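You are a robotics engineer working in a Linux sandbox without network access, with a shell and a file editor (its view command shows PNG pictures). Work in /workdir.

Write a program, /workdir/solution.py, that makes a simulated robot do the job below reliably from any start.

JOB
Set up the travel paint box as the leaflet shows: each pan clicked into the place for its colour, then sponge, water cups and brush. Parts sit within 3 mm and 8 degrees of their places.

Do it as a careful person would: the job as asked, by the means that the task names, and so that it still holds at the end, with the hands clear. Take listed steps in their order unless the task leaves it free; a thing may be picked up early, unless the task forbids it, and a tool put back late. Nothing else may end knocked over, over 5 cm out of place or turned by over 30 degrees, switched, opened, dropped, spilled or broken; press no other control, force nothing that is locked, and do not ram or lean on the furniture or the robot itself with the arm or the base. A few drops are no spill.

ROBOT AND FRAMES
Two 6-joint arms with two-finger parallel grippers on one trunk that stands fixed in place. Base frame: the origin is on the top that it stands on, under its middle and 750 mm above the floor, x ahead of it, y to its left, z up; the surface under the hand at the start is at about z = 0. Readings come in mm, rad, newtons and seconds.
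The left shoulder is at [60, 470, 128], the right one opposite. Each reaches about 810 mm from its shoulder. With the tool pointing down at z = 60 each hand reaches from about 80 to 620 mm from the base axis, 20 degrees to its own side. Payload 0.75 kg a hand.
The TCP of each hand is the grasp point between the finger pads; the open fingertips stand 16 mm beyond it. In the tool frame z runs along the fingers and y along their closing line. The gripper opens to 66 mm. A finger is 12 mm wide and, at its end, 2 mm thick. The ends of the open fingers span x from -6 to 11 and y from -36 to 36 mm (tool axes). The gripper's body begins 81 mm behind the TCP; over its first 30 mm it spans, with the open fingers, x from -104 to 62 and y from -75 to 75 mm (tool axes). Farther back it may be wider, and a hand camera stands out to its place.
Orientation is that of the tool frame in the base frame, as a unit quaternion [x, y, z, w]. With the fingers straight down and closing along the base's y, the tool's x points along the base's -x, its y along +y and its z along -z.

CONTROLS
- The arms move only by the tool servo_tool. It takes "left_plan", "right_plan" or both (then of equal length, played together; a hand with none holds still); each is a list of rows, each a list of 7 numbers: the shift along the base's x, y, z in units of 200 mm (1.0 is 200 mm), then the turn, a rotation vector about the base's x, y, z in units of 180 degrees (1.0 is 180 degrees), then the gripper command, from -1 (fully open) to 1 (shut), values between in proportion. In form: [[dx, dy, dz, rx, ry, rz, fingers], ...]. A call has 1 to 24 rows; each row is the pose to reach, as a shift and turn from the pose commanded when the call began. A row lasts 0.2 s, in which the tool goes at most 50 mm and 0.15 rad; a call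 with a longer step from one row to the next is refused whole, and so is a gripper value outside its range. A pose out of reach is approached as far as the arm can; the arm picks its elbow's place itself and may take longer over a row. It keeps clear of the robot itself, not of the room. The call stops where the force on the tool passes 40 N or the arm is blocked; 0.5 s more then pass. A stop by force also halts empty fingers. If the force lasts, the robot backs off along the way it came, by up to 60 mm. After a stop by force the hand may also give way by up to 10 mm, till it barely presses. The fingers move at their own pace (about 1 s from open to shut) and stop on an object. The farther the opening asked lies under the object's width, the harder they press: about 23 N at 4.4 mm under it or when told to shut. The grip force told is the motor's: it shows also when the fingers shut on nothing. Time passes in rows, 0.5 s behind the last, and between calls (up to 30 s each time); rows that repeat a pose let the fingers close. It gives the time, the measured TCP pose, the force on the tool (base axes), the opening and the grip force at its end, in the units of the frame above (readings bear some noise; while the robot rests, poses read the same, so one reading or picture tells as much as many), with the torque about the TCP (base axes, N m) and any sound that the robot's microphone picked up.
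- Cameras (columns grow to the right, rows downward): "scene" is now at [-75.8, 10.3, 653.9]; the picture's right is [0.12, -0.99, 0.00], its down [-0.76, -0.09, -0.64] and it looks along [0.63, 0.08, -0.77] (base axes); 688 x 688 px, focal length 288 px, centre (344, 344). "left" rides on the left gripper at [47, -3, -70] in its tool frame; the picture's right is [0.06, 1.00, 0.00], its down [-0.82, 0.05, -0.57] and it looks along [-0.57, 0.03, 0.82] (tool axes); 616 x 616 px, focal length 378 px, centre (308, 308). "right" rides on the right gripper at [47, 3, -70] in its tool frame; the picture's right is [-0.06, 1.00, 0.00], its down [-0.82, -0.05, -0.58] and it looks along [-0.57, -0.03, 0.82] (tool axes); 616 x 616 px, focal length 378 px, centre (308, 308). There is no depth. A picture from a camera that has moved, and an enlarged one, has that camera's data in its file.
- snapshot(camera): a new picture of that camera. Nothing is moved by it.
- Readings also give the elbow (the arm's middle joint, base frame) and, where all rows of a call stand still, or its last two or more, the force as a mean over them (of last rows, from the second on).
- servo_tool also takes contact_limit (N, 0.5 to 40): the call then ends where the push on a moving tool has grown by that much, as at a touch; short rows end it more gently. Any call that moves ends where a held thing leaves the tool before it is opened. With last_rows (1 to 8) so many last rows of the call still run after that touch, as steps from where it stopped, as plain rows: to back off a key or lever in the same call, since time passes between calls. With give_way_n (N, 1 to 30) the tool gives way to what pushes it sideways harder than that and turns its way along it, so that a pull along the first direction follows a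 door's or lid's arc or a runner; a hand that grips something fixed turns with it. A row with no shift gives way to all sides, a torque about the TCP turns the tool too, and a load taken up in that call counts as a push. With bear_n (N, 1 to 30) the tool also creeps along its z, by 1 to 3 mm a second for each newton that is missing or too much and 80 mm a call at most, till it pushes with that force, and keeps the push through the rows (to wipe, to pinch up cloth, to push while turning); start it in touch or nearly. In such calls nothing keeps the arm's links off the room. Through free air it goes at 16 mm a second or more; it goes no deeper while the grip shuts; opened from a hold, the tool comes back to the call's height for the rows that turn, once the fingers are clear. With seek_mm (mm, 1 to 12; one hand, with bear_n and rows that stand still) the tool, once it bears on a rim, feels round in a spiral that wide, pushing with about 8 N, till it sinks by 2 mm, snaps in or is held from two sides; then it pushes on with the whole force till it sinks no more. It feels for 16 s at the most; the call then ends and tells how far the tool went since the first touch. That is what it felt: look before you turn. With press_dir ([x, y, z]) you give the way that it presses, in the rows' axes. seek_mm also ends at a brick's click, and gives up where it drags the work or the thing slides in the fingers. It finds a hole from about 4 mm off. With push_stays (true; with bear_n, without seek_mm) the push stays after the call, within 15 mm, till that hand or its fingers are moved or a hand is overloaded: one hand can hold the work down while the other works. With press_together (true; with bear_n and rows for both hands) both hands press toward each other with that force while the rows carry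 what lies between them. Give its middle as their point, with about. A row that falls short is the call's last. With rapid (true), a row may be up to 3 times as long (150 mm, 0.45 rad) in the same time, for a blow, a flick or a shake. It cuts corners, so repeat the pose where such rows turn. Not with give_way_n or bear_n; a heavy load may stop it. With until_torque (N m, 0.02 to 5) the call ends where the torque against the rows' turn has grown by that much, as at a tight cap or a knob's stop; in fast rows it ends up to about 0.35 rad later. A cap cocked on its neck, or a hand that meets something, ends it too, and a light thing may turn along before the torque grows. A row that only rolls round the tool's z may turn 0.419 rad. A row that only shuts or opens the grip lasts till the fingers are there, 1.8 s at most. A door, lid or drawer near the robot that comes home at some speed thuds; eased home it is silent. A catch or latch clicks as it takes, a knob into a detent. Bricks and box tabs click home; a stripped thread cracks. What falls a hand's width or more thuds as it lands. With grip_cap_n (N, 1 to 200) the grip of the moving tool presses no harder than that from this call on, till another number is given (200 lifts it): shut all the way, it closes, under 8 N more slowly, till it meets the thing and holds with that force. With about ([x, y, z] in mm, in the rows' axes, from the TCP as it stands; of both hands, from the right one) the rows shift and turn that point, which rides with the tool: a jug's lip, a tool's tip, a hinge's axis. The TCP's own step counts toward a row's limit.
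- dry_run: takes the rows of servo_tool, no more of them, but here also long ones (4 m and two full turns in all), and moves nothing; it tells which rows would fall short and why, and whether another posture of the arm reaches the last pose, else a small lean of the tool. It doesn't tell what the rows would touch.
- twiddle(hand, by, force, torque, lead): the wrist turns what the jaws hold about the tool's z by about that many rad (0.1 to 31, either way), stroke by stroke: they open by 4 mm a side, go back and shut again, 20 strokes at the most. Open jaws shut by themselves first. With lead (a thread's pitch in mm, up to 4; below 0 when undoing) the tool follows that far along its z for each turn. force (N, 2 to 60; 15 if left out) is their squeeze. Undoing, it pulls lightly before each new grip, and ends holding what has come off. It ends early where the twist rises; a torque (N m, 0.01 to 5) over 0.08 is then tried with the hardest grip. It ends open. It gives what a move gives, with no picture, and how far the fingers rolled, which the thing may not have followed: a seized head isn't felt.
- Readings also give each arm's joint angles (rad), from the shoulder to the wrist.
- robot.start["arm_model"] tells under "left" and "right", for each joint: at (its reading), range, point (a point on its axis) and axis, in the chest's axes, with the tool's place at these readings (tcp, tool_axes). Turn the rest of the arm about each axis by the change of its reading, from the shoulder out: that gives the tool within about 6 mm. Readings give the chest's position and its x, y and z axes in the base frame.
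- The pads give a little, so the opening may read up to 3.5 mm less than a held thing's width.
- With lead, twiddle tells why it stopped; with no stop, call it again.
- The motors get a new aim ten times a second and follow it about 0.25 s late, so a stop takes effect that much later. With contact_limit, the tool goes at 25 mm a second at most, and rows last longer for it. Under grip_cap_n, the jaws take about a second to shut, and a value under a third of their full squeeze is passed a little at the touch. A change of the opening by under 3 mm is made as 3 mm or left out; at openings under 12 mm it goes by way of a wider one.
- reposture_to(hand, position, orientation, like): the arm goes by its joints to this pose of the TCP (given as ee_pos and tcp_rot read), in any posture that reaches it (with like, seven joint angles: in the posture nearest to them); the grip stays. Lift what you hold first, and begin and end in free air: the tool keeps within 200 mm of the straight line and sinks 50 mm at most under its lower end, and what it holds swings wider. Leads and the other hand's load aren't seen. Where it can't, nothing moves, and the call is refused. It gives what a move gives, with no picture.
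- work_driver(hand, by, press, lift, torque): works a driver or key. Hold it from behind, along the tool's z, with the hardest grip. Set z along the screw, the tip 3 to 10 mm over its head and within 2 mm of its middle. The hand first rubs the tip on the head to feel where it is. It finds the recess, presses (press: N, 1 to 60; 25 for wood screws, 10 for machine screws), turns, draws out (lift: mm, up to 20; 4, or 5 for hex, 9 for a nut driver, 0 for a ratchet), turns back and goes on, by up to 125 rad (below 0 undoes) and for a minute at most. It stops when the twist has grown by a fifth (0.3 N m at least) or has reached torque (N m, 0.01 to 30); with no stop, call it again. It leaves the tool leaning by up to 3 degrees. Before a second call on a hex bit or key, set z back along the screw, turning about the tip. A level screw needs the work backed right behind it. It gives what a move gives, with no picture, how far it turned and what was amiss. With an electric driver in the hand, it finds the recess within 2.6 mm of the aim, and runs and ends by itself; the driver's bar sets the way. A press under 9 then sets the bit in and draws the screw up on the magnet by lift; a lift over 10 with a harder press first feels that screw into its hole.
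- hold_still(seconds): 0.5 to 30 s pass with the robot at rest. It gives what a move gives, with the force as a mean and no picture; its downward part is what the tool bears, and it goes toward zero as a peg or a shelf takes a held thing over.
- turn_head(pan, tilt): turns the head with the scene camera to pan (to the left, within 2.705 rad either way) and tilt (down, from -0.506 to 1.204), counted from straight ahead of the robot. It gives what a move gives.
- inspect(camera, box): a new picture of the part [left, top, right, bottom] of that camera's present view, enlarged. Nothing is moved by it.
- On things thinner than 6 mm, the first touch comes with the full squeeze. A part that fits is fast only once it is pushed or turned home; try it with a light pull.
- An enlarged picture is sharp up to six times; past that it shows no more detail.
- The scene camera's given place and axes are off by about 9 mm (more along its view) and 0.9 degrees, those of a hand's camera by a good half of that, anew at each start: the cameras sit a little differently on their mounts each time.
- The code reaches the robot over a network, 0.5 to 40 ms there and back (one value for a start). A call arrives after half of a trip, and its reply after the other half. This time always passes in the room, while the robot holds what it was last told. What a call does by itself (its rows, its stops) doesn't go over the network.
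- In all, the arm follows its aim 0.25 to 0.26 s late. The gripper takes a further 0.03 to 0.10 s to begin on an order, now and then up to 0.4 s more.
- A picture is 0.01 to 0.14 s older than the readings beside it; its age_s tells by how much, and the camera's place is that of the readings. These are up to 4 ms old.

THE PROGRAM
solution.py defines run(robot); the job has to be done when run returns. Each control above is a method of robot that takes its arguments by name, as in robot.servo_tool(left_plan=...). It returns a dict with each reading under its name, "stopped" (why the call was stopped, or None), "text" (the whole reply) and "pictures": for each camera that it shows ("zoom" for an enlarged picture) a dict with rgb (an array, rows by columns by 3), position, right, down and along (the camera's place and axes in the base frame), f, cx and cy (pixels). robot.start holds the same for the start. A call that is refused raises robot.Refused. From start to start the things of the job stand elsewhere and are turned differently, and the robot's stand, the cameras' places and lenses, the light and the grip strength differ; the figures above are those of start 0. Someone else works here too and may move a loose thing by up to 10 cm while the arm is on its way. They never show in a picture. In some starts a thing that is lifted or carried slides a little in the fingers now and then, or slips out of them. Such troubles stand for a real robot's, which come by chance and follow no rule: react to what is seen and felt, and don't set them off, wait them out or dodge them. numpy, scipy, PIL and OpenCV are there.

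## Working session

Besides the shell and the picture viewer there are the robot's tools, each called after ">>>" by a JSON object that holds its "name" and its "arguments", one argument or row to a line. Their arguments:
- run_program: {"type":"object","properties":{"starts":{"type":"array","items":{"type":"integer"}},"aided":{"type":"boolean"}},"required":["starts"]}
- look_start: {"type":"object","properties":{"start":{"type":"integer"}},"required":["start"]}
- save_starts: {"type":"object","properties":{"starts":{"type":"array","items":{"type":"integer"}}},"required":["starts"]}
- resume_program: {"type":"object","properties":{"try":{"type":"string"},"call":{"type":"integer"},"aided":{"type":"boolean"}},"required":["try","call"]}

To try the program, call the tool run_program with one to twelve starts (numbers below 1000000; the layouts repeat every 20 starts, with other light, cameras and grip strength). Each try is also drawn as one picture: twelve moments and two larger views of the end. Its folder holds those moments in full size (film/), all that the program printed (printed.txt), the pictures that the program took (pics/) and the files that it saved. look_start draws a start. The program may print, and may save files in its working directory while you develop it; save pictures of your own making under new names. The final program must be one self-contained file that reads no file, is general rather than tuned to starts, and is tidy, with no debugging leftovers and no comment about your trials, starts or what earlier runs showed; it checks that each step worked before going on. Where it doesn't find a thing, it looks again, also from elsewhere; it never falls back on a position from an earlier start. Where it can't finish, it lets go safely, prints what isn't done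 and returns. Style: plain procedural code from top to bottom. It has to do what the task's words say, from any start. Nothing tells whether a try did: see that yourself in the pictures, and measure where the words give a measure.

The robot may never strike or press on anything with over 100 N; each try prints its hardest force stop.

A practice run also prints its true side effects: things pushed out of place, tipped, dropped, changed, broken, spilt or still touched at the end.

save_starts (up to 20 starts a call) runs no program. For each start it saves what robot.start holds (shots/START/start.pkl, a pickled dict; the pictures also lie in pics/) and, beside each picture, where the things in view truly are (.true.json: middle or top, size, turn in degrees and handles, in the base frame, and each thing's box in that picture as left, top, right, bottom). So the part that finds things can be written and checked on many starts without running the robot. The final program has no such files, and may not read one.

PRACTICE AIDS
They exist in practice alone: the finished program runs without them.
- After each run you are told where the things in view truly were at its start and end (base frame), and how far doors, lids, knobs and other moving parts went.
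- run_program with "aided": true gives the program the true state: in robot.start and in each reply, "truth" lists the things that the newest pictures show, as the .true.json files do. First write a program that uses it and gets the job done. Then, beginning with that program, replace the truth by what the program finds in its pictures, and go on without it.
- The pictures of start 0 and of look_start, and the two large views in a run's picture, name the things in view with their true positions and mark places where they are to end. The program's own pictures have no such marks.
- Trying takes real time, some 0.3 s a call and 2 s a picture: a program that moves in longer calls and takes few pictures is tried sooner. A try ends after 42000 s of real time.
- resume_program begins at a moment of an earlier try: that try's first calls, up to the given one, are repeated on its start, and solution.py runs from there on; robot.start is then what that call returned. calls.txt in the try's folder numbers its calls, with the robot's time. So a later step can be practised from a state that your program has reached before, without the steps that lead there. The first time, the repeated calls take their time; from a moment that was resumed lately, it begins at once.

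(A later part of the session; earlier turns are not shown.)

>>> {"name": "run_program", "arguments": {
  "starts": [60,78,61,63,65,80,98,62]
}}

```text
start 60: the program ran to its end; ended at 1022 s after 477 calls; force stops 0; side effects: none; picture: runs/020_start60/film.png
truly, at the start (base frame, mm): firm sponge block middle [478.0, 361.0, 23.0], turned -134.0 degrees; small water cup middle [397.0, -95.0, 27.0], turned -90.0 degrees; small water cup middle [196.0, -210.0, 27.0], turned 40.0 degrees; short travel brush middle [466.0, -122.0, 28.0], turned -90.0 degrees; white full pan middle [413.0, -153.0, 19.0], turned 179.0 degrees; yellow full pan middle [156.0, 171.0, 6.0], turned -30.0 degrees; orange full pan middle [365.0, -231.0, 13.0], turned 178.0 degrees; red full pan middle [197.0, 406.0, 15.0], turned -23.0 degrees; pink full pan middle [403.0, 359.0, 19.0], turned 30.0 degrees; purple full pan middle [368.0, -176.0, 19.0], turned 17.0 degrees; blue full pan middle [180.0, 72.0, 13.0], turned -122.0 degrees; teal full pan middle [273.0, -126.0, 19.0], turned -126.0 degrees; green full pan middle [199.0, 2.0, 19.0], turned 93.0 degrees; brown full pan middle [446.0, 279.0, 19.0], turned -13.0 degrees; grey full pan middle [355.0, 390.0, 19.0], turned 37.0 degrees; black full pan middle [249.0, -230.0, 13.0], turned 0.0 degrees
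truly, at the end (base frame, mm): firm sponge block middle [292.0, 184.0, 25.0], turned -90.0 degrees; small water cup middle [319.0, -3.0, 30.0], turned -74.0 degrees; small water cup middle [264.0, -2.0, 30.0], turned -14.0 degrees; short travel brush middle [291.0, 91.0, 30.0], turned -90.0 degrees; white full pan middle [318.0, 151.0, 21.0], turned 90.0 degrees; yellow full pan middle [318.0, 128.0, 21.0], turned 90.0 degrees; orange full pan middle [318.0, 106.0, 21.0], turned 90.0 degrees; red full pan middle [318.0, 83.0, 21.0], turned -89.0 degrees; pink full pan middle [318.0, 60.0, 21.0], turned -90.0 degrees; purple full pan middle [318.0, 37.0, 21.0], turned 90.0 degrees; blue full pan middle [264.0, 151.0, 21.0], turned 89.0 degrees; teal full pan middle [264.0, 128.0, 21.0], turned 90.0 degrees; green full pan middle [264.0, 106.0, 21.0], turned 90.0 degrees; brown full pan middle [264.0, 83.0, 21.0], turned 90.0 degrees; grey full pan middle [264.0, 60.0, 21.0], turned -90.0 degrees; black full pan middle [264.0, 37.0, 21.0], turned 90.0 degrees
The paint box is set up.
calls 470 real 1174 cpu 173

start 78: the program ran to its end; ended at 1025 s after 491 calls; force stops 0; side effects: none; picture: runs/020_start78/film.png
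truly, at the start (base frame, mm): firm sponge block middle [461.0, 330.0, 23.0], turned -66.0 degrees; small water cup middle [378.0, -70.0, 27.0], turned -169.0 degrees; small water cup middle [414.0, -209.0, 27.0], turned -79.0 degrees; short travel brush middle [466.0, -122.0, 28.0], turned -90.0 degrees; white full pan middle [169.0, -17.0, 10.0], turned 17.0 degrees; yellow full pan middle [222.0, 383.0, 19.0], turned 28.0 degrees; orange full pan middle [220.0, -104.0, 19.0], turned -83.0 degrees; red full pan middle [296.0, 318.0, 19.0], turned 39.0 degrees; pink full pan middle [425.0, 278.0, 19.0], turned 114.0 degrees; purple full pan middle [302.0, -65.0, 19.0], turned -165.0 degrees; blue full pan middle [304.0, 239.0, 19.0], turned 80.0 degrees; teal full pan middle [196.0, -60.0, 19.0], turned 61.0 degrees; green full pan middle [162.0, 72.0, 6.0], turned 5.0 degrees; brown full pan middle [185.0, 292.0, 15.0], turned 72.0 degrees; grey full pan middle [194.0, 190.0, 19.0], turned -90.0 degrees; black full pan middle [196.0, -235.0, 10.0], turned 74.0 degrees
truly, at the end (base frame, mm): firm sponge block middle [290.0, 185.0, 25.0], turned 90.0 degrees; small water cup middle [263.0, -1.0, 30.0], turned -131.0 degrees; small water cup middle [317.0, -1.0, 30.0], turned -46.0 degrees; short travel brush middle [290.0, 94.0, 30.0], turned -90.0 degrees; white full pan middle [317.0, 153.0, 21.0], turned -90.0 degrees; yellow full pan middle [317.0, 130.0, 21.0], turned 90.0 degrees; orange full pan middle [317.0, 107.0, 21.0], turned -90.0 degrees; red full pan middle [317.0, 84.0, 21.0], turned 90.0 degrees; pink full pan middle [317.0, 61.0, 21.0], turned 89.0 degrees; purple full pan middle [317.0, 39.0, 21.0], turned -89.0 degrees; blue full pan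 middle [263.0, 153.0, 21.0], turned 90.0 degrees; teal full pan middle [263.0, 130.0, 21.0], turned 90.0 degrees; green full pan middle [263.0, 107.0, 21.0], turned -91.0 degrees; brown full pan middle [263.0, 84.0, 21.0], turned 90.0 degrees; grey full pan middle [263.0, 61.0, 21.0], turned -90.0 degrees; black full pan middle [263.0, 39.0, 21.0], turned 90.0 degrees
The paint box is set up.
calls 483 real 1225 cpu 178

start 61: the program ran to its end; ended at 952 s after 476 calls; force stops 0; side effects: none; picture: runs/020_start61/film.png
truly, at the start (base frame, mm): firm sponge block middle [180.0, 165.0, 19.0], turned 136.0 degrees; small water cup middle [175.0, -149.0, 20.0], turned 74.0 degrees; small water cup middle [261.0, -45.0, 27.0], turned 55.0 degrees; short travel brush middle [466.0, -72.0, 28.0], turned -90.0 degrees; white full pan middle [207.0, -18.0, 19.0], turned 122.0 degrees; yellow full pan middle [416.0, 430.0, 19.0], turned 104.0 degrees; orange full pan middle [420.0, -74.0, 19.0], turned 79.0 degrees; red full pan middle [370.0, 462.0, 6.0], turned 96.0 degrees; pink full pan middle [165.0, 367.0, 10.0], turned -33.0 degrees; purple full pan middle [277.0, -108.0, 19.0], turned -83.0 degrees; blue full pan middle [281.0, 304.0, 19.0], turned 22.0 degrees; teal full pan middle [233.0, -167.0, 19.0], turned 26.0 degrees; green full pan middle [393.0, -30.0, 19.0], turned -102.0 degrees; brown full pan middle [467.0, 411.0, 19.0], turned -21.0 degrees; grey full pan middle [287.0, 464.0, 12.0], turned -1.0 degrees; black full pan middle [207.0, -77.0, 19.0], turned 162.0 degrees
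truly, at the end (base frame, mm): firm sponge block middle [293.0, 235.0, 25.0], turned -90.0 degrees; small water cup middle [320.0, 49.0, 30.0], turned -57.0 degrees; small water cup middle [266.0, 48.0, 30.0], turned 59.0 degrees; short travel brush middle [293.0, 144.0, 30.0], turned -90.0 degrees; white full pan middle [320.0, 203.0, 21.0], turned 90.0 degrees; yellow full pan middle [320.0, 180.0, 21.0], turned 90.0 degrees; orange full pan middle [320.0, 157.0, 21.0], turned 90.0 degrees; red full pan middle [320.0, 134.0, 21.0], turned -90.0 degrees; pink full pan middle [320.0, 111.0, 21.0], turned 90.0 degrees; purple full pan middle [320.0, 89.0, 21.0], turned -89.0 degrees; blue full pan middle [266.0, 203.0, 21.0], turned -90.0 degrees; teal full pan middle [266.0, 180.0, 21.0], turned -90.0 degrees; green full pan middle [266.0, 157.0, 21.0], turned 90.0 degrees; brown full pan middle [266.0, 134.0, 21.0], turned -90.0 degrees; grey full pan middle [266.0, 111.0, 21.0], turned -90.0 degrees; black full pan middle [266.0, 89.0, 21.0], turned 91.0 degrees
The paint box is set up.
calls 470 real 1058 cpu 113

start 63: the program ran to its end; ended at 920 s after 456 calls; force stops 0; side effects: none; picture: runs/020_start63/film.png
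truly, at the start (base frame, mm): firm sponge block middle [427.0, 371.0, 23.0], turned -112.0 degrees; small water cup middle [393.0, -164.0, 27.0], turned -127.0 degrees; small water cup middle [157.0, -140.0, 17.0], turned 88.0 degrees; short travel brush middle [466.0, -122.0, 28.0], turned -90.0 degrees; white full pan middle [548.0, -150.0, 19.0], turned -114.0 degrees; yellow full pan middle [229.0, 279.0, 19.0], turned -90.0 degrees; orange full pan middle [268.0, -184.0, 19.0], turned -153.0 degrees; red full pan middle [340.0, 413.0, 6.0], turned 79.0 degrees; pink full pan middle [327.0, 294.0, 19.0], turned -125.0 degrees; purple full pan middle [171.0, 21.0, 10.0], turned 76.0 degrees; blue full pan middle [468.0, 230.0, 19.0], turned 175.0 degrees; teal full pan middle [208.0, -30.0, 19.0], turned 5.0 degrees; green full pan middle [204.0, -87.0, 19.0], turned -118.0 degrees; brown full pan middle [375.0, 268.0, 19.0], turned -6.0 degrees; grey full pan middle [208.0, 406.0, 16.0], turned 23.0 degrees; black full pan middle [305.0, -85.0, 19.0], turned -141.0 degrees
truly, at the end (base frame, mm): firm sponge block middle [294.0, 185.0, 25.0], turned -90.0 degrees; small water cup middle [321.0, 0.0, 30.0], turned -96.0 degrees; small water cup middle [267.0, -1.0, 30.0], turned -137.0 degrees; short travel brush middle [294.0, 94.0, 30.0], turned -90.0 degrees; white full pan middle [321.0, 153.0, 21.0], turned -90.0 degrees; yellow full pan middle [321.0, 130.0, 21.0], turned -90.0 degrees; orange full pan middle [321.0, 107.0, 21.0], turned 90.0 degrees; red full pan middle [321.0, 85.0, 21.0], turned -90.0 degrees; pink full pan middle [321.0, 62.0, 21.0], turned 90.0 degrees; purple full pan middle [321.0, 39.0, 21.0], turned 90.0 degrees; blue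 full pan middle [267.0, 153.0, 21.0], turned -90.0 degrees; teal full pan middle [267.0, 130.0, 21.0], turned -90.0 degrees; green full pan middle [267.0, 107.0, 21.0], turned 90.0 degrees; brown full pan middle [267.0, 84.0, 21.0], turned 90.0 degrees; grey full pan middle [267.0, 62.0, 21.0], turned 90.0 degrees; black full pan middle [267.0, 39.0, 21.0], turned -91.0 degrees
The paint box is set up.
calls 452 real 1010 cpu 106

start 65: the program ran to its end; ended at 1614 s after 767 calls; force stops 0; side effects: none; picture: runs/020_start65/film.png
truly, at the start (base frame, mm): firm sponge block middle [452.0, 314.0, 23.0], turned -150.0 degrees; small water cup middle [404.0, -52.0, 27.0], turned -92.0 degrees; small water cup middle [353.0, -189.0, 27.0], turned 68.0 degrees; short travel brush middle [466.0, -122.0, 28.0], turned -90.0 degrees; white full pan middle [237.0, -88.0, 19.0], turned -44.0 degrees; yellow full pan middle [211.0, 289.0, 19.0], turned 79.0 degrees; orange full pan middle [420.0, -233.0, 6.0], turned -101.0 degrees; red full pan middle [341.0, 287.0, 19.0], turned 86.0 degrees; pink full pan middle [178.0, 105.0, 12.0], turned -90.0 degrees; purple full pan middle [383.0, -118.0, 19.0], turned -38.0 degrees; blue full pan middle [199.0, 159.0, 19.0], turned -112.0 degrees; teal full pan middle [521.0, -160.0, 19.0], turned 74.0 degrees; green full pan middle [285.0, -95.0, 19.0], turned -55.0 degrees; brown full pan middle [181.0, 385.0, 6.0], turned -179.0 degrees; grey full pan middle [177.0, 208.0, 12.0], turned 124.0 degrees; black full pan middle [292.0, -227.0, 15.0], turned -26.0 degrees
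truly, at the end (base frame, mm): firm sponge block middle [256.0, 201.0, 35.0], turned 79.0 degrees; small water cup middle [194.0, 25.0, 37.0], turned -125.0 degrees; small water cup middle [247.0, 14.0, 38.0], turned -175.0 degrees; short travel brush middle [466.0, -122.0, 28.0], turned -90.0 degrees; white full pan middle [276.0, 166.0, 29.0], turned 79.0 degrees; yellow full pan middle [271.0, 143.0, 29.0], turned 79.0 degrees; orange full pan middle [267.0, 121.0, 29.0], turned -101.0 degrees; red full pan middle [263.0, 99.0, 29.0], turned 79.0 degrees; pink full pan middle [258.0, 76.0, 29.0], turned -101.0 degrees; purple full pan middle [254.0, 54.0, 29.0], turned -100.0 degrees; blue full pan middle [223.0, 176.0, 29.0], turned -100.0 degrees; teal full pan middle [218.0, 154.0, 29.0], turned 79.0 degrees; green full pan middle [214.0, 131.0, 29.0], turned 80.0 degrees; brown full pan middle [210.0, 109.0, 29.0], turned 79.0 degrees; grey full pan middle [205.0, 86.0, 29.0], turned 79.0 degrees; black full pan middle [201.0, 64.0, 29.0], turned 78.0 degrees
Not done: sponge, brush
calls 759 real 1652 cpu 262

start 80: the program ran to its end; ended at 1235 s after 526 calls; force stops 0; side effects: none; picture: runs/020_start80/film.png
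truly, at the start (base frame, mm): firm sponge block middle [478.0, 361.0, 23.0], turned -134.0 degrees; small water cup middle [397.0, -95.0, 27.0], turned -90.0 degrees; small water cup middle [196.0, -210.0, 27.0], turned 40.0 degrees; short travel brush middle [466.0, -122.0, 28.0], turned -90.0 degrees; white full pan middle [413.0, -153.0, 19.0], turned 179.0 degrees; yellow full pan middle [156.0, 171.0, 6.0], turned -30.0 degrees; orange full pan middle [365.0, -231.0, 13.0], turned 178.0 degrees; red full pan middle [197.0, 406.0, 15.0], turned -22.0 degrees; pink full pan middle [403.0, 359.0, 19.0], turned 30.0 degrees; purple full pan middle [368.0, -176.0, 19.0], turned 17.0 degrees; blue full pan middle [180.0, 72.0, 13.0], turned -122.0 degrees; teal full pan middle [273.0, -126.0, 19.0], turned -126.0 degrees; green full pan middle [199.0, 2.0, 19.0], turned 93.0 degrees; brown full pan middle [446.0, 279.0, 19.0], turned -13.0 degrees; grey full pan middle [355.0, 390.0, 19.0], turned 37.0 degrees; black full pan middle [249.0, -230.0, 13.0], turned 0.0 degrees
truly, at the end (base frame, mm): firm sponge block middle [294.0, 184.0, 34.0], turned -90.0 degrees; small water cup middle [321.0, 0.0, 30.0], turned -95.0 degrees; small water cup middle [267.0, 0.0, 30.0], turned 8.0 degrees; short travel brush middle [294.0, 95.0, 34.0], turned -90.0 degrees; white full pan middle [321.0, 154.0, 27.0], turned -91.0 degrees; yellow full pan middle [321.0, 131.0, 26.0], turned 90.0 degrees; orange full pan middle [321.0, 108.0, 26.0], turned 90.0 degrees; red full pan middle [321.0, 85.0, 25.0], turned -90.0 degrees; pink full pan middle [321.0, 63.0, 24.0], turned -90.0 degrees; purple full pan middle [321.0, 40.0, 23.0], turned 90.0 degrees; blue full pan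 middle [267.0, 154.0, 27.0], turned 91.0 degrees; teal full pan middle [267.0, 131.0, 26.0], turned 91.0 degrees; green full pan middle [267.0, 108.0, 26.0], turned 90.0 degrees; brown full pan middle [267.0, 85.0, 25.0], turned 90.0 degrees; grey full pan middle [267.0, 63.0, 24.0], turned -90.0 degrees; black full pan middle [267.0, 40.0, 23.0], turned 90.0 degrees
Not done: sponge
calls 518 real 1439 cpu 322

start 98: the program ran to its end; ended at 1056 s after 506 calls; force stops 0; side effects: none; picture: runs/020_start98/film.png
truly, at the start (base frame, mm): firm sponge block middle [461.0, 330.0, 23.0], turned -66.0 degrees; small water cup middle [378.0, -70.0, 27.0], turned -169.0 degrees; small water cup middle [414.0, -209.0, 27.0], turned -79.0 degrees; short travel brush middle [466.0, -122.0, 28.0], turned -90.0 degrees; white full pan middle [169.0, -17.0, 10.0], turned 17.0 degrees; yellow full pan middle [222.0, 383.0, 19.0], turned 28.0 degrees; orange full pan middle [220.0, -104.0, 19.0], turned -83.0 degrees; red full pan middle [296.0, 318.0, 19.0], turned 39.0 degrees; pink full pan middle [425.0, 278.0, 19.0], turned 114.0 degrees; purple full pan middle [302.0, -65.0, 19.0], turned -165.0 degrees; blue full pan middle [304.0, 239.0, 19.0], turned 80.0 degrees; teal full pan middle [196.0, -60.0, 19.0], turned 61.0 degrees; green full pan middle [162.0, 72.0, 6.0], turned 5.0 degrees; brown full pan middle [185.0, 292.0, 15.0], turned 72.0 degrees; grey full pan middle [194.0, 190.0, 19.0], turned -90.0 degrees; black full pan middle [196.0, -235.0, 10.0], turned 74.0 degrees
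truly, at the end (base frame, mm): firm sponge block middle [293.0, 185.0, 25.0], turned 90.0 degrees; small water cup middle [265.0, -1.0, 30.0], turned -121.0 degrees; small water cup middle [319.0, -1.0, 30.0], turned -53.0 degrees; short travel brush middle [292.0, 95.0, 30.0], turned -90.0 degrees; white full pan middle [320.0, 153.0, 21.0], turned 90.0 degrees; yellow full pan middle [320.0, 130.0, 21.0], turned 90.0 degrees; orange full pan middle [320.0, 107.0, 21.0], turned -90.0 degrees; red full pan middle [319.0, 84.0, 21.0], turned 90.0 degrees; pink full pan middle [319.0, 61.0, 21.0], turned 90.0 degrees; purple full pan middle [319.0, 39.0, 21.0], turned -91.0 degrees; blue full pan middle [266.0, 153.0, 21.0], turned 90.0 degrees; teal full pan middle [266.0, 130.0, 21.0], turned 90.0 degrees; green full pan middle [266.0, 107.0, 21.0], turned -91.0 degrees; brown full pan middle [265.0, 84.0, 21.0], turned 90.0 degrees; grey full pan middle [265.0, 62.0, 21.0], turned -90.0 degrees; black full pan middle [265.0, 39.0, 21.0], turned 90.0 degrees
The paint box is set up.
calls 498 real 1218 cpu 180

start 62: the program ran to its end; ended at 983 s after 472 calls; force stops 0; side effects: none; picture: runs/020_start62/film.png
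truly, at the start (base frame, mm): firm sponge block middle [367.0, 395.0, 23.0], turned 68.0 degrees; small water cup middle [199.0, -102.0, 27.0], turned -96.0 degrees; small water cup middle [268.0, -70.0, 27.0], turned 75.0 degrees; short travel brush middle [466.0, -122.0, 28.0], turned -90.0 degrees; white full pan middle [318.0, -196.0, 19.0], turned 6.0 degrees; yellow full pan middle [480.0, 328.0, 19.0], turned -98.0 degrees; orange full pan middle [544.0, -161.0, 19.0], turned 118.0 degrees; red full pan middle [203.0, 368.0, 19.0], turned -18.0 degrees; pink full pan middle [195.0, 37.0, 19.0], turned -6.0 degrees; purple full pan middle [386.0, -209.0, 19.0], turned -127.0 degrees; blue full pan middle [196.0, 267.0, 19.0], turned 73.0 degrees; teal full pan middle [370.0, -150.0, 19.0], turned 3.0 degrees; green full pan middle [205.0, -209.0, 19.0], turned -116.0 degrees; brown full pan middle [451.0, 391.0, 19.0], turned 67.0 degrees; grey full pan middle [420.0, 348.0, 19.0], turned -97.0 degrees; black full pan middle [175.0, -53.0, 10.0], turned 145.0 degrees
truly, at the end (base frame, mm): firm sponge block middle [291.0, 185.0, 25.0], turned 90.0 degrees; small water cup middle [316.0, -2.0, 30.0], turned -96.0 degrees; small water cup middle [263.0, -2.0, 30.0], turned 86.0 degrees; short travel brush middle [290.0, 95.0, 31.0], turned -90.0 degrees; white full pan middle [318.0, 152.0, 21.0], turned -91.0 degrees; yellow full pan middle [318.0, 129.0, 21.0], turned -90.0 degrees; orange full pan middle [318.0, 107.0, 21.0], turned -90.0 degrees; red full pan middle [317.0, 84.0, 21.0], turned 90.0 degrees; pink full pan middle [317.0, 61.0, 21.0], turned -90.0 degrees; purple full pan middle [317.0, 38.0, 21.0], turned -90.0 degrees; blue full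 pan middle [264.0, 153.0, 21.0], turned 90.0 degrees; teal full pan middle [264.0, 130.0, 21.0], turned -90.0 degrees; green full pan middle [264.0, 107.0, 21.0], turned 90.0 degrees; brown full pan middle [263.0, 84.0, 21.0], turned 90.0 degrees; grey full pan middle [263.0, 61.0, 21.0], turned -90.0 degrees; black full pan middle [263.0, 39.0, 21.0], turned 90.0 degrees
The paint box is set up.
calls 466 real 1121 cpu 164
```

```bash
cd /workdir
python summ.py 020 | head -150; cat tr.sh; cat devhook.py
```

```text
===== runs/020_start60 The paint box is set up. | calls 470 real 1174 cpu 173
   yellow True picks=3 lowers=4 denied=1 pics ['42']
   orange True picks=2 lowers=3 pics ['58']
   white True picks=2 pickfail=1 lowers=3 notthere=1 search=1 pics ['66']
   black True picks=2 lowers=4 clickfail=1 unseated=2 pics ['83']
   brush True picks=1 lowers=2 unseated=1 pics ['133']
===== runs/020_start61 The paint box is set up. | calls 470 real 1058 cpu 113
   pink True picks=3 lowers=4 pics ['46']
   orange True picks=2 lowers=3 pics ['57']
   teal True picks=1 lowers=6 pics ['79']
   brush True picks=2 pickfail=2 lowers=5 notthere=1 search=1 unseated=3 pics ['117']
===== runs/020_start62 The paint box is set up. | calls 466 real 1121 cpu 164
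   purple True picks=1 lowers=2 stop=2 pics ['30']
   red True picks=1 pickfail=1 lowers=2 pics ['35']
   orange True picks=2 pickfail=1 lowers=3 notthere=1 search=1 pics ['51']
   white True picks=2 lowers=3 pics ['68']
   black True picks=3 lowers=4 pics ['76']
   brush True picks=1 pickfail=1 lowers=2 notthere=1 search=1 pics ['127']
===== runs/020_start63 The paint box is set up. | calls 452 real 1010 cpu 106
   purple True picks=3 lowers=4 pics ['32']
   white True picks=2 lowers=4 pics ['63']
   grey True picks=2 lowers=3 pics ['87']
   front cup True picks=2 lowers=3 pics ['115']
===== runs/020_start65 Not done: sponge, brush | calls 759 real 1652 cpu 262
   orange True picks=2 lowers=4 spot=1 lowfail=1 pics ['52']
   white True picks=1 lowers=4 pics ['61']
   brown True picks=2 lowers=3 denied=2 pics ['73']
   sponge False picks=1 pickfail=2 lowers=4 notthere=1 search=2 boxnone=6 unseated=1 pics ['102']
   sponge False  pics []
   front cup True picks=2 lowers=5 spot=1 boxnone=2 lowfail=1 pics ['127']
   brush False pickfail=1 notthere=1 search=27 unseated=3 pics ['148']
   brush False search=16 unseated=1 pics ['199']
   sponge False  pics []
   brush False pickfail=1 notthere=1 search=29 unseated=2 pics ['227']
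   sponge True pickfail=1 boxnone=1 pics ['269']
   brush False search=16 unseated=1 pics ['282']
   == CHECK clicks 12 loose 2 unseated=1 pics []
===== runs/020_start78 The paint box is set up. | calls 483 real 1225 cpu 178
   white True picks=2 lowers=4 pics ['57']
   black True picks=3 lowers=4 notthere=1 search=1 pics ['66']
   green True picks=4 lowers=5 noticed=1 pics ['100']
   brush True picks=1 pickfail=1 lowers=2 notthere=1 search=1 unseated=1 pics ['135']
===== runs/020_start80 Not done: sponge | calls 518 real 1439 cpu 322
   red True picks=2 pickfail=1 lowers=3 notthere=1 search=1 pics ['37']
   yellow True picks=3 lowers=4 notthere=1 search=1 denied=1 pics ['54']
   orange True picks=2 lowers=3 pics ['78']
   white True picks=2 lowers=3 pics ['86']
   sponge True picks=1 pickfail=3 lowers=6 unseated=7 pics ['125']
   == CHECK clicks 12 loose 4 unseated=1 pics []
   sponge False pickfail=1 unseated=4 pics ['141']
   sponge False  pics []
   sponge False  pics []
===== runs/020_start98 The paint box is set up. | calls 498 real 1218 cpu 180
   white True picks=3 lowers=5 spot=1 lowfail=1 pics ['57']
   black True picks=3 lowers=4 notthere=1 search=1 pics ['69']
   green True picks=4 lowers=5 pics ['103']
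   brush True picks=2 lowers=4 unseated=3 pics ['137']
#!/bin/bash
# condensed trace of a run
grep -v "^        \(move\|travel\|gap\|push\)\|      box \[\|clutter" runs/$1*/trace.txt -h | cut -c1-${2:-150}


# ================================================================ DEV ONLY
import pickle, time, traceback
LOG=[]; _f=open('trace.txt','w'); _t0=time.time(); NPIC=[2]
np.set_printoptions(linewidth=200,suppress=True,precision=1)
def D(A,B): return difference(A,B)*[1,1,1,57.3,57.3,57.3]
def tr(*a): print(*a,file=_f,flush=True)
_send=send
def send(cell, control, **arguments):
    reply=_send(cell,control,**arguments)
    if reply is None: tr('      !! REFUSED',control); return reply
    if control in ('snapshot','inspect','dry_run'):
        if reply.get('heard'): tr('      !! heard in',control,reply.get('heard'))
        return reply
    if reply['time']>2300: raise RuntimeError('dev abort')
    d={k:v for k,v in reply.items() if k!='pictures'}; d.update(control=control,args=arguments,aim={h:cell[h]['aim'].copy() for h in SIDE}); LOG.append(d)
    if 'out of reach' in reply['text']: tr('      !! call',len(LOG),[x for x in reply['text'].split('\n') if 'out of reach' in x])
    if reply.get('stopped') or reply.get('heard'): tr('      !! call',len(LOG),'t=%.0f'%reply['time'],'stopped',reply.get('stopped'),'heard',reply.get('heard'))
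    return reply
_take_picture=take_picture
def take_picture(cell,camera,box=None):
    p=_take_picture(cell,camera,box); NPIC[0]+=1
    LOG.append(dict(control='picture',camera=camera,box=box,age=p.get('age_s'),n=NPIC[0],
        T=cell.get('head',{}).get('T') if camera=='scene' else true_pose(cell,camera)@mount(cell,camera),tool=None if camera=='scene' else true_pose(cell,camera),
        gap=None if camera=='scene' else cell['reply'][camera+'_finger_gap'],boxpose=cell.get('box'),things=[dict(t) for t in cell['things']],mount=None if camera=='scene' else mount(cell,camera),white=cell.get('head' if camera=='scene' else camera,{}).get('white')))
    return p
def wrap(name,after):
    f=globals()[name]
    def g(*a,**k):
        before={id(x):dict(x) for x in a if isinstance(x,dict)}; t=time.process_time(); before['n']=len(FITS)
        r=f(*a,**k); after(r,before,time.process_time()-t,*a,**k); return r
    globals()[name]=g
tl=lambda T:np.degrees(np.arccos(np.clip(-T[2,2],-1,1)))
LAST={}
def _fm(r,b,t,*a,**k): LAST['fit']=r
def _keep(key):
    def f(r,b,t,*a,**k): LAST[key]=r
    return f
_fit_model=fit_model
FITS=[]
def fit_model(*a,**k):
    r=_fit_model(*a,**k); FITS.append(r); return r
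wrap('seek_kind',_keep('seek')); wrap('has_colour',lambda r,b,t,v,th,T:LAST.update(col=colour_misfit(colour_of(v,th['kind'],T),th['name']))); LAST['col']=-1; wrap('is_allowed',lambda r,b,t,cell,h,T:r or tr('        not allowed',T[:3,3],T[:3,0]*10))
wrap('calibrate',lambda r,b,t,cell,h:tr('calibrate',h,r,len(cell['sightings']),cell[h]['errors']*np.r_[[57]*6,[1000]*6,1,1,1,57,57,57],'box',D(cell['box'],pose()),'white',cell[h]['white'],'cpu %.0f'%t))
wrap('identify',lambda r,b,t,cell,v,s:tr('identify pic',NPIC[0],'missing',[x['name'] for x in cell['things'] if x['T'] is None],'cpu %.0f'%t))
wrap('note_clutter',lambda r,b,t,cell,v:tr('  clutter',len(cell['clutter']),[(x['name'],x['T'][:3,3].round().tolist(),round(180-tl(x['T']))) for x in cell['things'] if x['T'] is not None and not x['done']]))
def _look(r,b,t,cell,h,th):
    T0=b[id(th)]['T']
    tr('    look pic',NPIC[0],th['name'],'SEATED' if th['seated'] else ('NOT THERE' if not r else 'moved %s at %s tilt %.0f'%(D(th['T'],T0),th['T'][:3,3],180-tl(th['T'])))+' share %.2f len %.0f col %.2f'%(*LAST['seek'][1:],LAST['col']))
wrap('look_at',_look)
def _seated(r,b,t,cell,v,box,th):
    P=box@th['place']; T,share,L=max(FITS[b['n']:],key=lambda f:merit(f)-np.linalg.norm(difference(f[0],P)))
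    tr('      seated?',th['name'],r is not None and is_near(r,P,1.7 if th['kind']=='brush' else 2.3,.1),D(aligned(th['kind'],T,P),P),'share %.2f len %.0f col %.2f'%(share,L,colour_misfit(colour_of(v,th['kind'],T),th['name'])))
wrap('see_placed',_seated)
wrap('see_box',lambda r,b,t,cell,v:tr('      box',None if r is None else D(r,b[id(cell)]['box']),'share %.2f len %.0f'%FITS[-1][1:]))
wrap('see_held',lambda r,b,t,cell,v,th,m:(LOG[-1].update(held=r,move=dict(m)),tr('    held pic',NPIC[0],None if r is None else D(r,m['meant']),'share %.2f len %.0f'%max(FITS[b['n']:],key=merit)[1:],'gap',gap_of(cell,m['hand']))))
wrap('plan_ways',lambda r,b,t,cell,th,aside:tr(' plan',th['name'],'aside' if aside else '','cpu %.0f'%t,'call',len(LOG),'t=%.0f'%cell['reply']['time']))
wrap('pick_up',lambda m,b,t,cell,th,ways,mv:tr('  PICK',th['name'],'FAILED' if m is None else '%s w%d o%d tilt %.0f>%.0f %s cost %.1f gap %.1f'%(m['hand'],m['width'],m['opening'],tl(m['tool']),tl(m['goal']@inverse(m['held'])),'final' if m['final'] else m['goal'][:3,3],m['cost'],gap_of(cell,m['hand']))))
wrap('move_to',lambda r,b,t,cell,h,P,pace:tr('        move',r,D(true_pose(cell,h),P[-1]),'F',np.array(cell['reply'][h+'_wrist_force']),'z %.0f'%P[-1][2,3]))
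wrap('travel',lambda r,b,t,cell,h,G,*a:tr('        travel',h,r,D(true_pose(cell,h),G)))
wrap('set_gap',lambda r,b,t,cell,h,g,**k:tr('        gap',g,'->',gap_of(cell,h),cell['reply'][h+'_finger_force']))
wrap('push_down',lambda r,b,t,cell,h,q,F:tr('        push',F,r,'F',np.array(cell['reply'][h+'_wrist_force']),D(read_pose(cell,h),forward(h,q)[0])))
wrap('click_in',lambda r,b,t,cell,th:tr('  CLICK',th['name'],r))
wrap('other_spot',lambda r,b,t,*a:tr('  SPOT_FOR',None if r is None else r[:3,3]))
_notice=notice_others
def notice_others(cell,view,thing,centre):
    old=[t['T'] for t in cell['things']]; t0=time.process_time(); keep=dict(LAST); _notice(cell,view,thing,centre); LAST.update(keep)
    for t,T in zip(cell['things'],old):
        if t['T'] is not T: tr('      NOTICED pic',NPIC[0],t['name'],t['T'][:3,3],'was',None if T is None else T[:3,3])
wrap('lower',lambda r,b,t,cell,th,m:r or tr('  LOWER refused',th['name']))
wrap('check_box',lambda r,b,t,cell:tr('== CHECK clicks',cell['clicks'],'loose',len(loose_things(cell))))
wrap('install',lambda r,b,t,cell,th:tr('== INSTALL',th['name'],th['done'],'cpu %.0f real %.0f'%(t,time.time()-_t0)))
wrap('get_ready',lambda r,b,t,cell:(LAST.update(cell=cell),tr('ready',r,'cpu %.0f real %.0f'%(t,time.time()-_t0))))
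_run=run
def run(robot):
    try: _run(robot)
    except Exception: tr(traceback.format_exc()); print(traceback.format_exc()[-600:])
    pickle.dump(LOG,open('log.pkl','wb'))
    if 'cell' in LAST: pickle.dump({k:v for k,v in LAST['cell'].items() if k not in('robot','reply','bare')},open('cell.pkl','wb'))
    print('calls',len(LOG),'real %.0f cpu %.0f'%(time.time()-_t0,time.process_time()))
```

View /workdir/runs/020_start80/film.png

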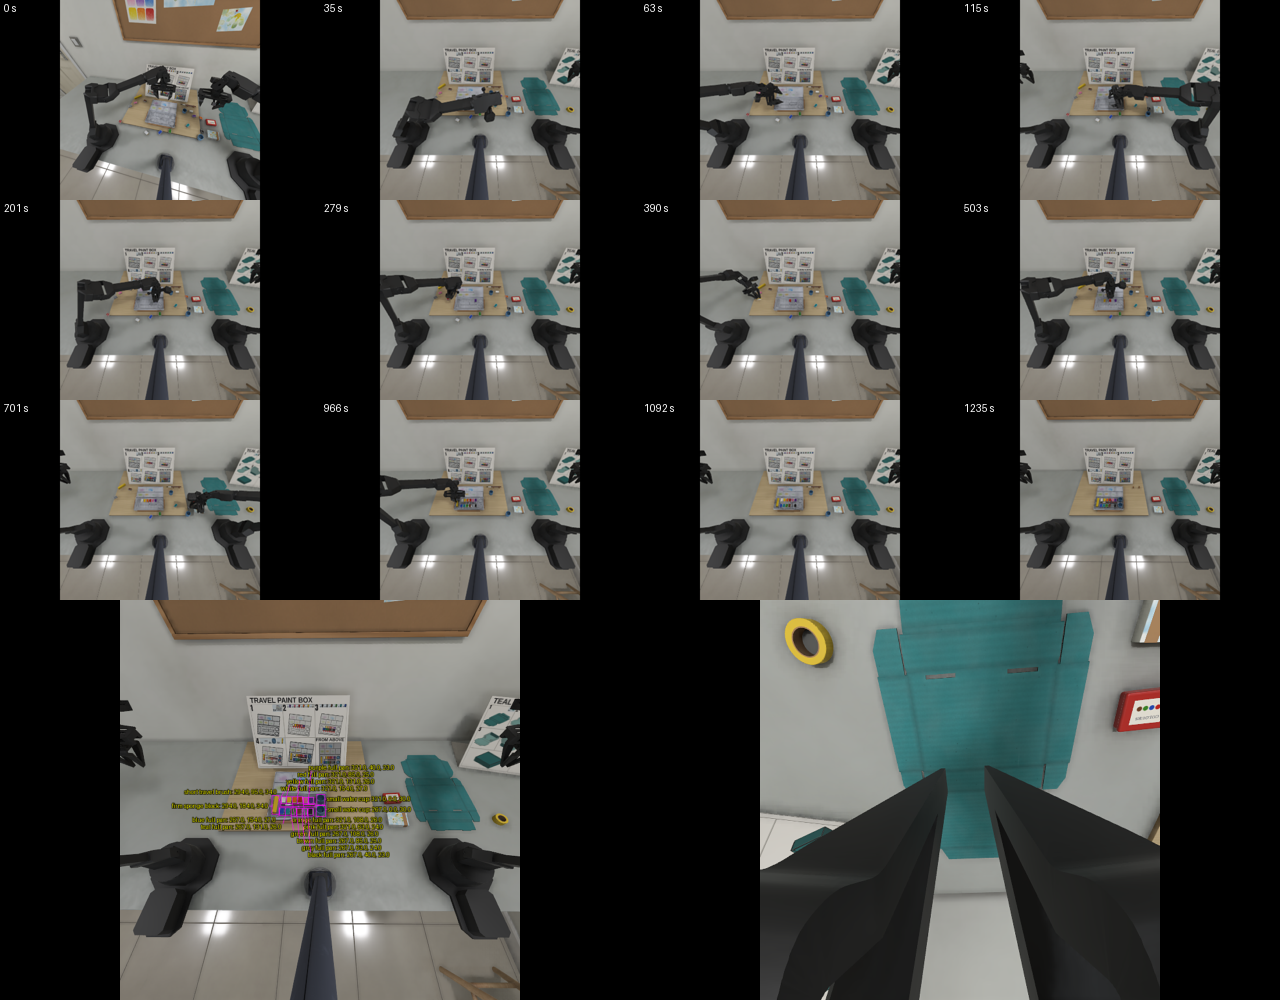

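```bash
cd /workdir && for s in 80 65; do echo "=== $s"; awk '/plan sponge/{f=1} f{print; n++} n>62{exit}' runs/020_start$s/trace.txt | cut -c1-170; done
```

```text
=== 80
 plan sponge  cpu 0 call 414 t=942
        travel left True [-0.3 -0.5  1.1 -0.  -0.1  0.1]
    look pic 125 sponge moved [-1.2 -0.8  0.1  0.4 -0.6  0.1] at [487.5 361.7  23. ] tilt 0 share 0.92 len 175 col 0.10
        gap 29 -> 28.7 0.1
        move True [-0.   0.5  0.6  0.  -0.   0. ] F [1.3 0.1 0.9] z 41
        gap 0 -> 12.5 5.9
        move True [-0.5 -0.  -0.3  0.1 -0.1  0. ] F [-0.4  1.3 -3. ] z 66
  PICK sponge left w16 o29 tilt 0>0 final cost 0.1 gap 12.5
        travel left True [ 0.7  0.3  0.2 -0.1  0.1 -0.1]
    held pic 126 [-0.5 -0.  -1.9  0.   0.  -0.2] share 0.94 len 122 gap 12.5
      box [-0.2 -1.3 -0.8 -0.8 -0.2 -0.1] share 0.73 len 1209
        move True [ 0.3  0.2  0.2  0.   0.  -0.1] F [ 0.7 -0.1  2.2] z 49
    held pic 127 [ 1.5 -0.  -2.7  0.1 -2.3 -0.1] share 0.92 len 124 gap 12.5
      box [ 0.2  0.1 -0.4 -0.9 -0.3  0.1] share 0.79 len 867
        move True [-0.8 -1.   4.  -0.1 -0.1 -0. ] F [-2.9  2.1 10.8] z 37
        move True [-0.4 -0.9  0.4 -0.   0.1 -0.3] F [-0.8 -0.1 -1.8] z 48
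    held pic 128 [-0.2 -0.  -2.8 -0.2 -1.8 -0.7] share 0.95 len 119 gap 12.5
      box [ 0.4 -0.2 -0.5 -0.7 -0.3 -0.2] share 0.77 len 914
        move True [ 1.  -0.4  4.8 -0.2 -0.6 -0.2] F [0.7 1.1 9.5] z 37
        move True [-0.6 -0.2  1.  -0.1 -0.2 -0.2] F [-0.2  0.9 -2.9] z 48
    held pic 129 [-0.  -0.1 -5.7 -0.1 -6.3 -0.4] share 0.94 len 115 gap 12.5
      box [-0.4  0.  -0.6 -0.8 -0.3  0.1] share 0.80 len 886
        move True [-0.1 -0.4  4.9 -0.3 -0.1  0.1] F [-2.5  3.5 12.2] z 34
        move True [ 1.2 -0.1  0.2  0.1 -0.2 -0. ] F [ 0.2 -1.  -4.1] z 45
    held pic 130 [-0.  -0.1 -5.8 -0.2 -6.2 -0.4] share 0.95 len 115 gap 12.5
      box [ 0.4 -0.4 -0.3 -1.  -0.2 -0.1] share 0.79 len 818
        move True [ 0.2 -0.7  5.1 -0.2 -0.3 -0.1] F [-1.9  2.  15.5] z 33
        move True [ 0.7 -0.8  1.6 -0.1 -0.1 -0. ] F [ 1.5 -1.  -2.2] z 45
    held pic 131 [ 0.2 -0.  -6.6 -0.  -7.7 -0. ] share 0.94 len 116 gap 12.5
      box [ 0.2  0.4 -0.5 -0.8 -0.3  0. ] share 0.80 len 846
        move True [ 0.3 -0.4  5.9 -0.3 -0.2 -0. ] F [-2.2  1.9 14.4] z 33
        gap 22 -> 22.1 0.1
        move True [-0.6 -0.1  0.1 -0.1 -0.1  0.2] F [-0.5 -0.4 -3.1] z 71
      box [-0.7  2.4  3.2  0.7 -0.2  0.1] share 0.68 len 1279
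      seated? sponge False [ 0.   0.7 -0.4 -0.2  0.4 -0.7] share 0.44 len 161 col 0.26
    look pic 132 sponge moved [  -1.3    1.8   12.  -147.3    1.7    7.5] at [303.4 185.   39.5] tilt 32 share 0.69 len 113 col 0.16
 plan sponge  cpu 0 call 440 t=984
        travel left True [-0.7 -1.   1.  -0.3 -0.1 -0.2]
      box [-0.5  0.9  4.9  1.  -0.2 -0.3] share 0.78 len 739
      seated? sponge False [ 0.4 -1.5  1.5  1.5 -0.4 -1. ] share 0.24 len 189 col 0.21
    look pic 133 sponge moved [ -0.6  -1.1  -9.5   7.9  85.6 154.1] at [302.8 184.   30.1] tilt 90 share 0.63 len 264 col 0.15
  PICK sponge FAILED
        travel left True [ 0.2 -0.3  0.3 -0.   0.  -0.2]
      box [ 0.6  0.6  4.4  1.2 -0.   0.1] share 0.49 len 2333
      seated? sponge False [-0.2  1.3 -0.1 -1.  -0.5 -0.5] share 0.26 len 164 col 0.22
    look pic 134 sponge moved [ 1.7  7.4 -1.  90.1 -0.2  0.1] at [304.4 191.4  29. ] tilt 1 share 0.59 len 250 col 0.21
 plan sponge  cpu 0 call 444 t=994
        travel left True [ 0.4  0.2  0.4 -0.2 -0.2  0. ]
      box [ 0.1 -1.8  3.   0.7 -0.1  0. ] share 0.65 len 1268
      seated? sponge False [-0.7  1.8 -0.   0.   0.   0.1] share 0.44 len 160 col 0.17
    look pic 135 sponge moved [ -1.5  -6.9   7.9   2.  -43.7 174.5] at [303.  184.5  36.9] tilt 28 share 0.83 len 120 col 0.16
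        travel left True [ 0.3 -0.5 -1.4  0.1  0.2  0.2]
      box [-0.5  1.2  4.1  1.3 -0.3 -0. ] share 0.77 len 832
      seated? sponge False [-0.  -0.8  0.3  1.1 -1.  -0.9] share 0.27 len 174 col 0.23
    look pic 136 sponge moved [  1.4  -0.7  -7.3   1.9  93.6 153.4] at [304.4 183.8  29.6] tilt 90 share 0.58 len 259 col 0.17
  PICK sponge FAILED
        travel left True [-0.2  0.1  0.1 -0.1 -0.   0.1]
      box [ 0.4  1.   4.5  1.3 -0.   0. ] share 0.50 len 2318
      seated? sponge False [-0.6  0.9  0.7 -2.   0.1  0.8] share 0.25 len 164 col 0.23
    look pic 137 sponge moved [ 0.3  8.  -0.2 90.9  0.1 -0.7] at [304.7 191.8  29.4] tilt 1 share 0.58 len 246 col 0.23
 plan sponge  cpu 0 call 450 t=1008
        travel left True [ 0.4 -0.3  0.   0.1  0.   0. ]
      box [ 0.3 -2.   2.   1.   0.7  0.3] share 0.51 len 1285
=== 65
 plan sponge  cpu 0 call 354 t=735
        travel left True [ 0.9 -0.4  0.4 -0.  -0.2 -0. ]
    look pic 102 sponge moved [-0.2 -1.7 -0.9  0.2 -0.8 -0.1] at [451.4 312.   22.1] tilt 0 share 0.87 len 179 col 0.08
        gap 29 -> 29.3 0.0
        move True [ 1.3 -0.1  0.4  0.   0.3  0.1] F [ 0.  -0.2  1.7] z 40
        gap 0 -> 12.5 5.3
        move True [ 0.2  0.9 -0.3  0.1  0.1 -0.1] F [ 0.2  0.6 -2.3] z 65
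  PICK sponge left w16 o29 tilt 0>0 final cost 0.3 gap 12.5
        travel left True [ 0.8 -1.3  1.4 -0.1 -0.1 -0. ]
    held pic 103 [ 2.8 -0.4 -5.3 -0.3  0.4 -0.1] share 0.92 len 117 gap 12.5
      box [ 0.6 -1.2 -0.3 -0.7 -0.5  0.1] share 0.72 len 1254
        move True [ 1.4  0.4 -0.4 -0.1 -0.1 -0.1] F [ 0.5 -1.7  3.4] z 46
    held pic 104 [ 3.5 -0.3 -3.8 -0.4 -8.5  0.8] share 0.90 len 118 gap 12.5
      box [ 0.   0.1  0.  -0.7 -0.4  0.1] share 0.77 len 822
        move True [ 1.4 -1.1  4.  -0.6 -0.3  0.3] F [-0.1 -0.5  9.3] z 35
        move True [ 1.5  0.5  0.2 -0.1 -0.3  0.1] F [ 0.   0.8 -2.4] z 47
    held pic 105 [  0.9  -0.1  -6.4  -0.4 -14.7   0.3] share 0.93 len 114 gap 12.5
      box [-0.1 -0.3  0.3 -0.9 -0.3 -0.1] share 0.81 len 886
        move True [ 1.1 -0.4  5.6 -0.5 -0.3  0.1] F [ 1.5  2.3 20.1] z 32
        move True [ 1.8 -0.2  0.3 -0.1 -0.3  0. ] F [-0.7  0.1 -1.8] z 44
    held pic 106 [  1.1  -0.2  -7.2   0.5 -19.7  -0.1] share 0.94 len 121 gap 11.4
      box [-0.2  0.1  0.4 -1.  -0.2 -0.1] share 0.81 len 852
        move True [ 0.6  0.3  3.6 -0.2 -0.3 -0.2] F [-0.7  2.4 13.5] z 31
        gap 22 -> 11.0 0.1
        move True [ 0.1  2.3 -5.1  0.8  0.2  0.4] F [ 0.7  0.7 -6. ] z 69
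      box None share 0.21 len 1089
    look pic 107 sponge moved [ -8.    3.6   2.9 -88.9   1.1  -0.1] at [282.4 188.2  28.8] tilt 90 share 0.81 len 118 col 0.08
 plan sponge  cpu 3 call 376 t=782
        travel left True [ 0.   1.4 -3.1  0.7 -0.1  0.1]
      box None share 0.17 len 1169
    look pic 108 sponge moved [-14.7   4.6   2.8  12.1  -1.4 179.4] at [267.7 192.8  31.6] tilt 91 share 0.77 len 113 col 0.05
        travel left True [ 3.2 -0.2  4.7 -1.4 -0.4  1.3]
      box None share 0.11 len 1694
    look pic 109 sponge moved [  6.4   0.5  19.  -13.3 -57.1  -3.8] at [274.1 193.3  50.6] tilt 81 share 0.76 len 111 col 0.07
        travel left True [-0.6  0.3 -0.7  0.6 -0.   0.6]
      box None share 0.09 len 1543
    look pic 110 sponge moved [ -12.1    5.2   -6.3  -22.9 -115.7   33.4] at [261.9 198.5  44.3] tilt 69 share 0.58 len 187 col 0.12
        gap 33 -> 13.0 0.1
        move True [-0.5  1.3  3.4  0.1  0.1  0.1] F [-0.3  2.2  7.5] z 54
        gap 0 -> 0.0 1.8
        gap 33 -> 33.0 0.1
        move True [ 1.1  1.  -0.5 -0.1 -0.1 -0.2] F [ 0.3 -0.4 -2.6] z 87
  PICK sponge FAILED
 plan sponge  cpu 3 call 387 t=809
        travel left True [-1.  -0.2  0.1 -0.2  0.3  0. ]
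      box None share 0.11 len 2493
    look pic 111 sponge NOT THERE share 0.72 len 248 col 1.30
  PICK sponge FAILED
        travel left True [-2.7 -0.2  0.3 -0.2  0.1  0.1]
      box None share 0.10 len 2985
identify pic 119 missing ['sponge', 'brush'] cpu 4
  clutter 10 [('back cup', [347.0, -192.0, 27.0], 0), ('front cup', [396.0, -56.0, 35.0], 0)]
      seated? sponge False [ 1.9  2.1  0.6  0.1 -0.8 -0.3] share 0.47 len 186 col 0.08
        travel left True [ 1.4 -0.8  1.7 -0.1 -0.1  0. ]
identify pic 120 missing ['brush'] cpu 1
 plan sponge  cpu 3 call 402 t=840
 plan sponge  cpu 3 call 402 t=840
 plan sponge  cpu 3 call 402 t=840
 plan sponge  cpu 3 call 402 t=840
 plan sponge  cpu 3 call 402 t=840
 plan sponge  cpu 3 call 402 t=840
 plan sponge  cpu 3 call 402 t=840
== INSTALL sponge False cpu 38 real 1009
```

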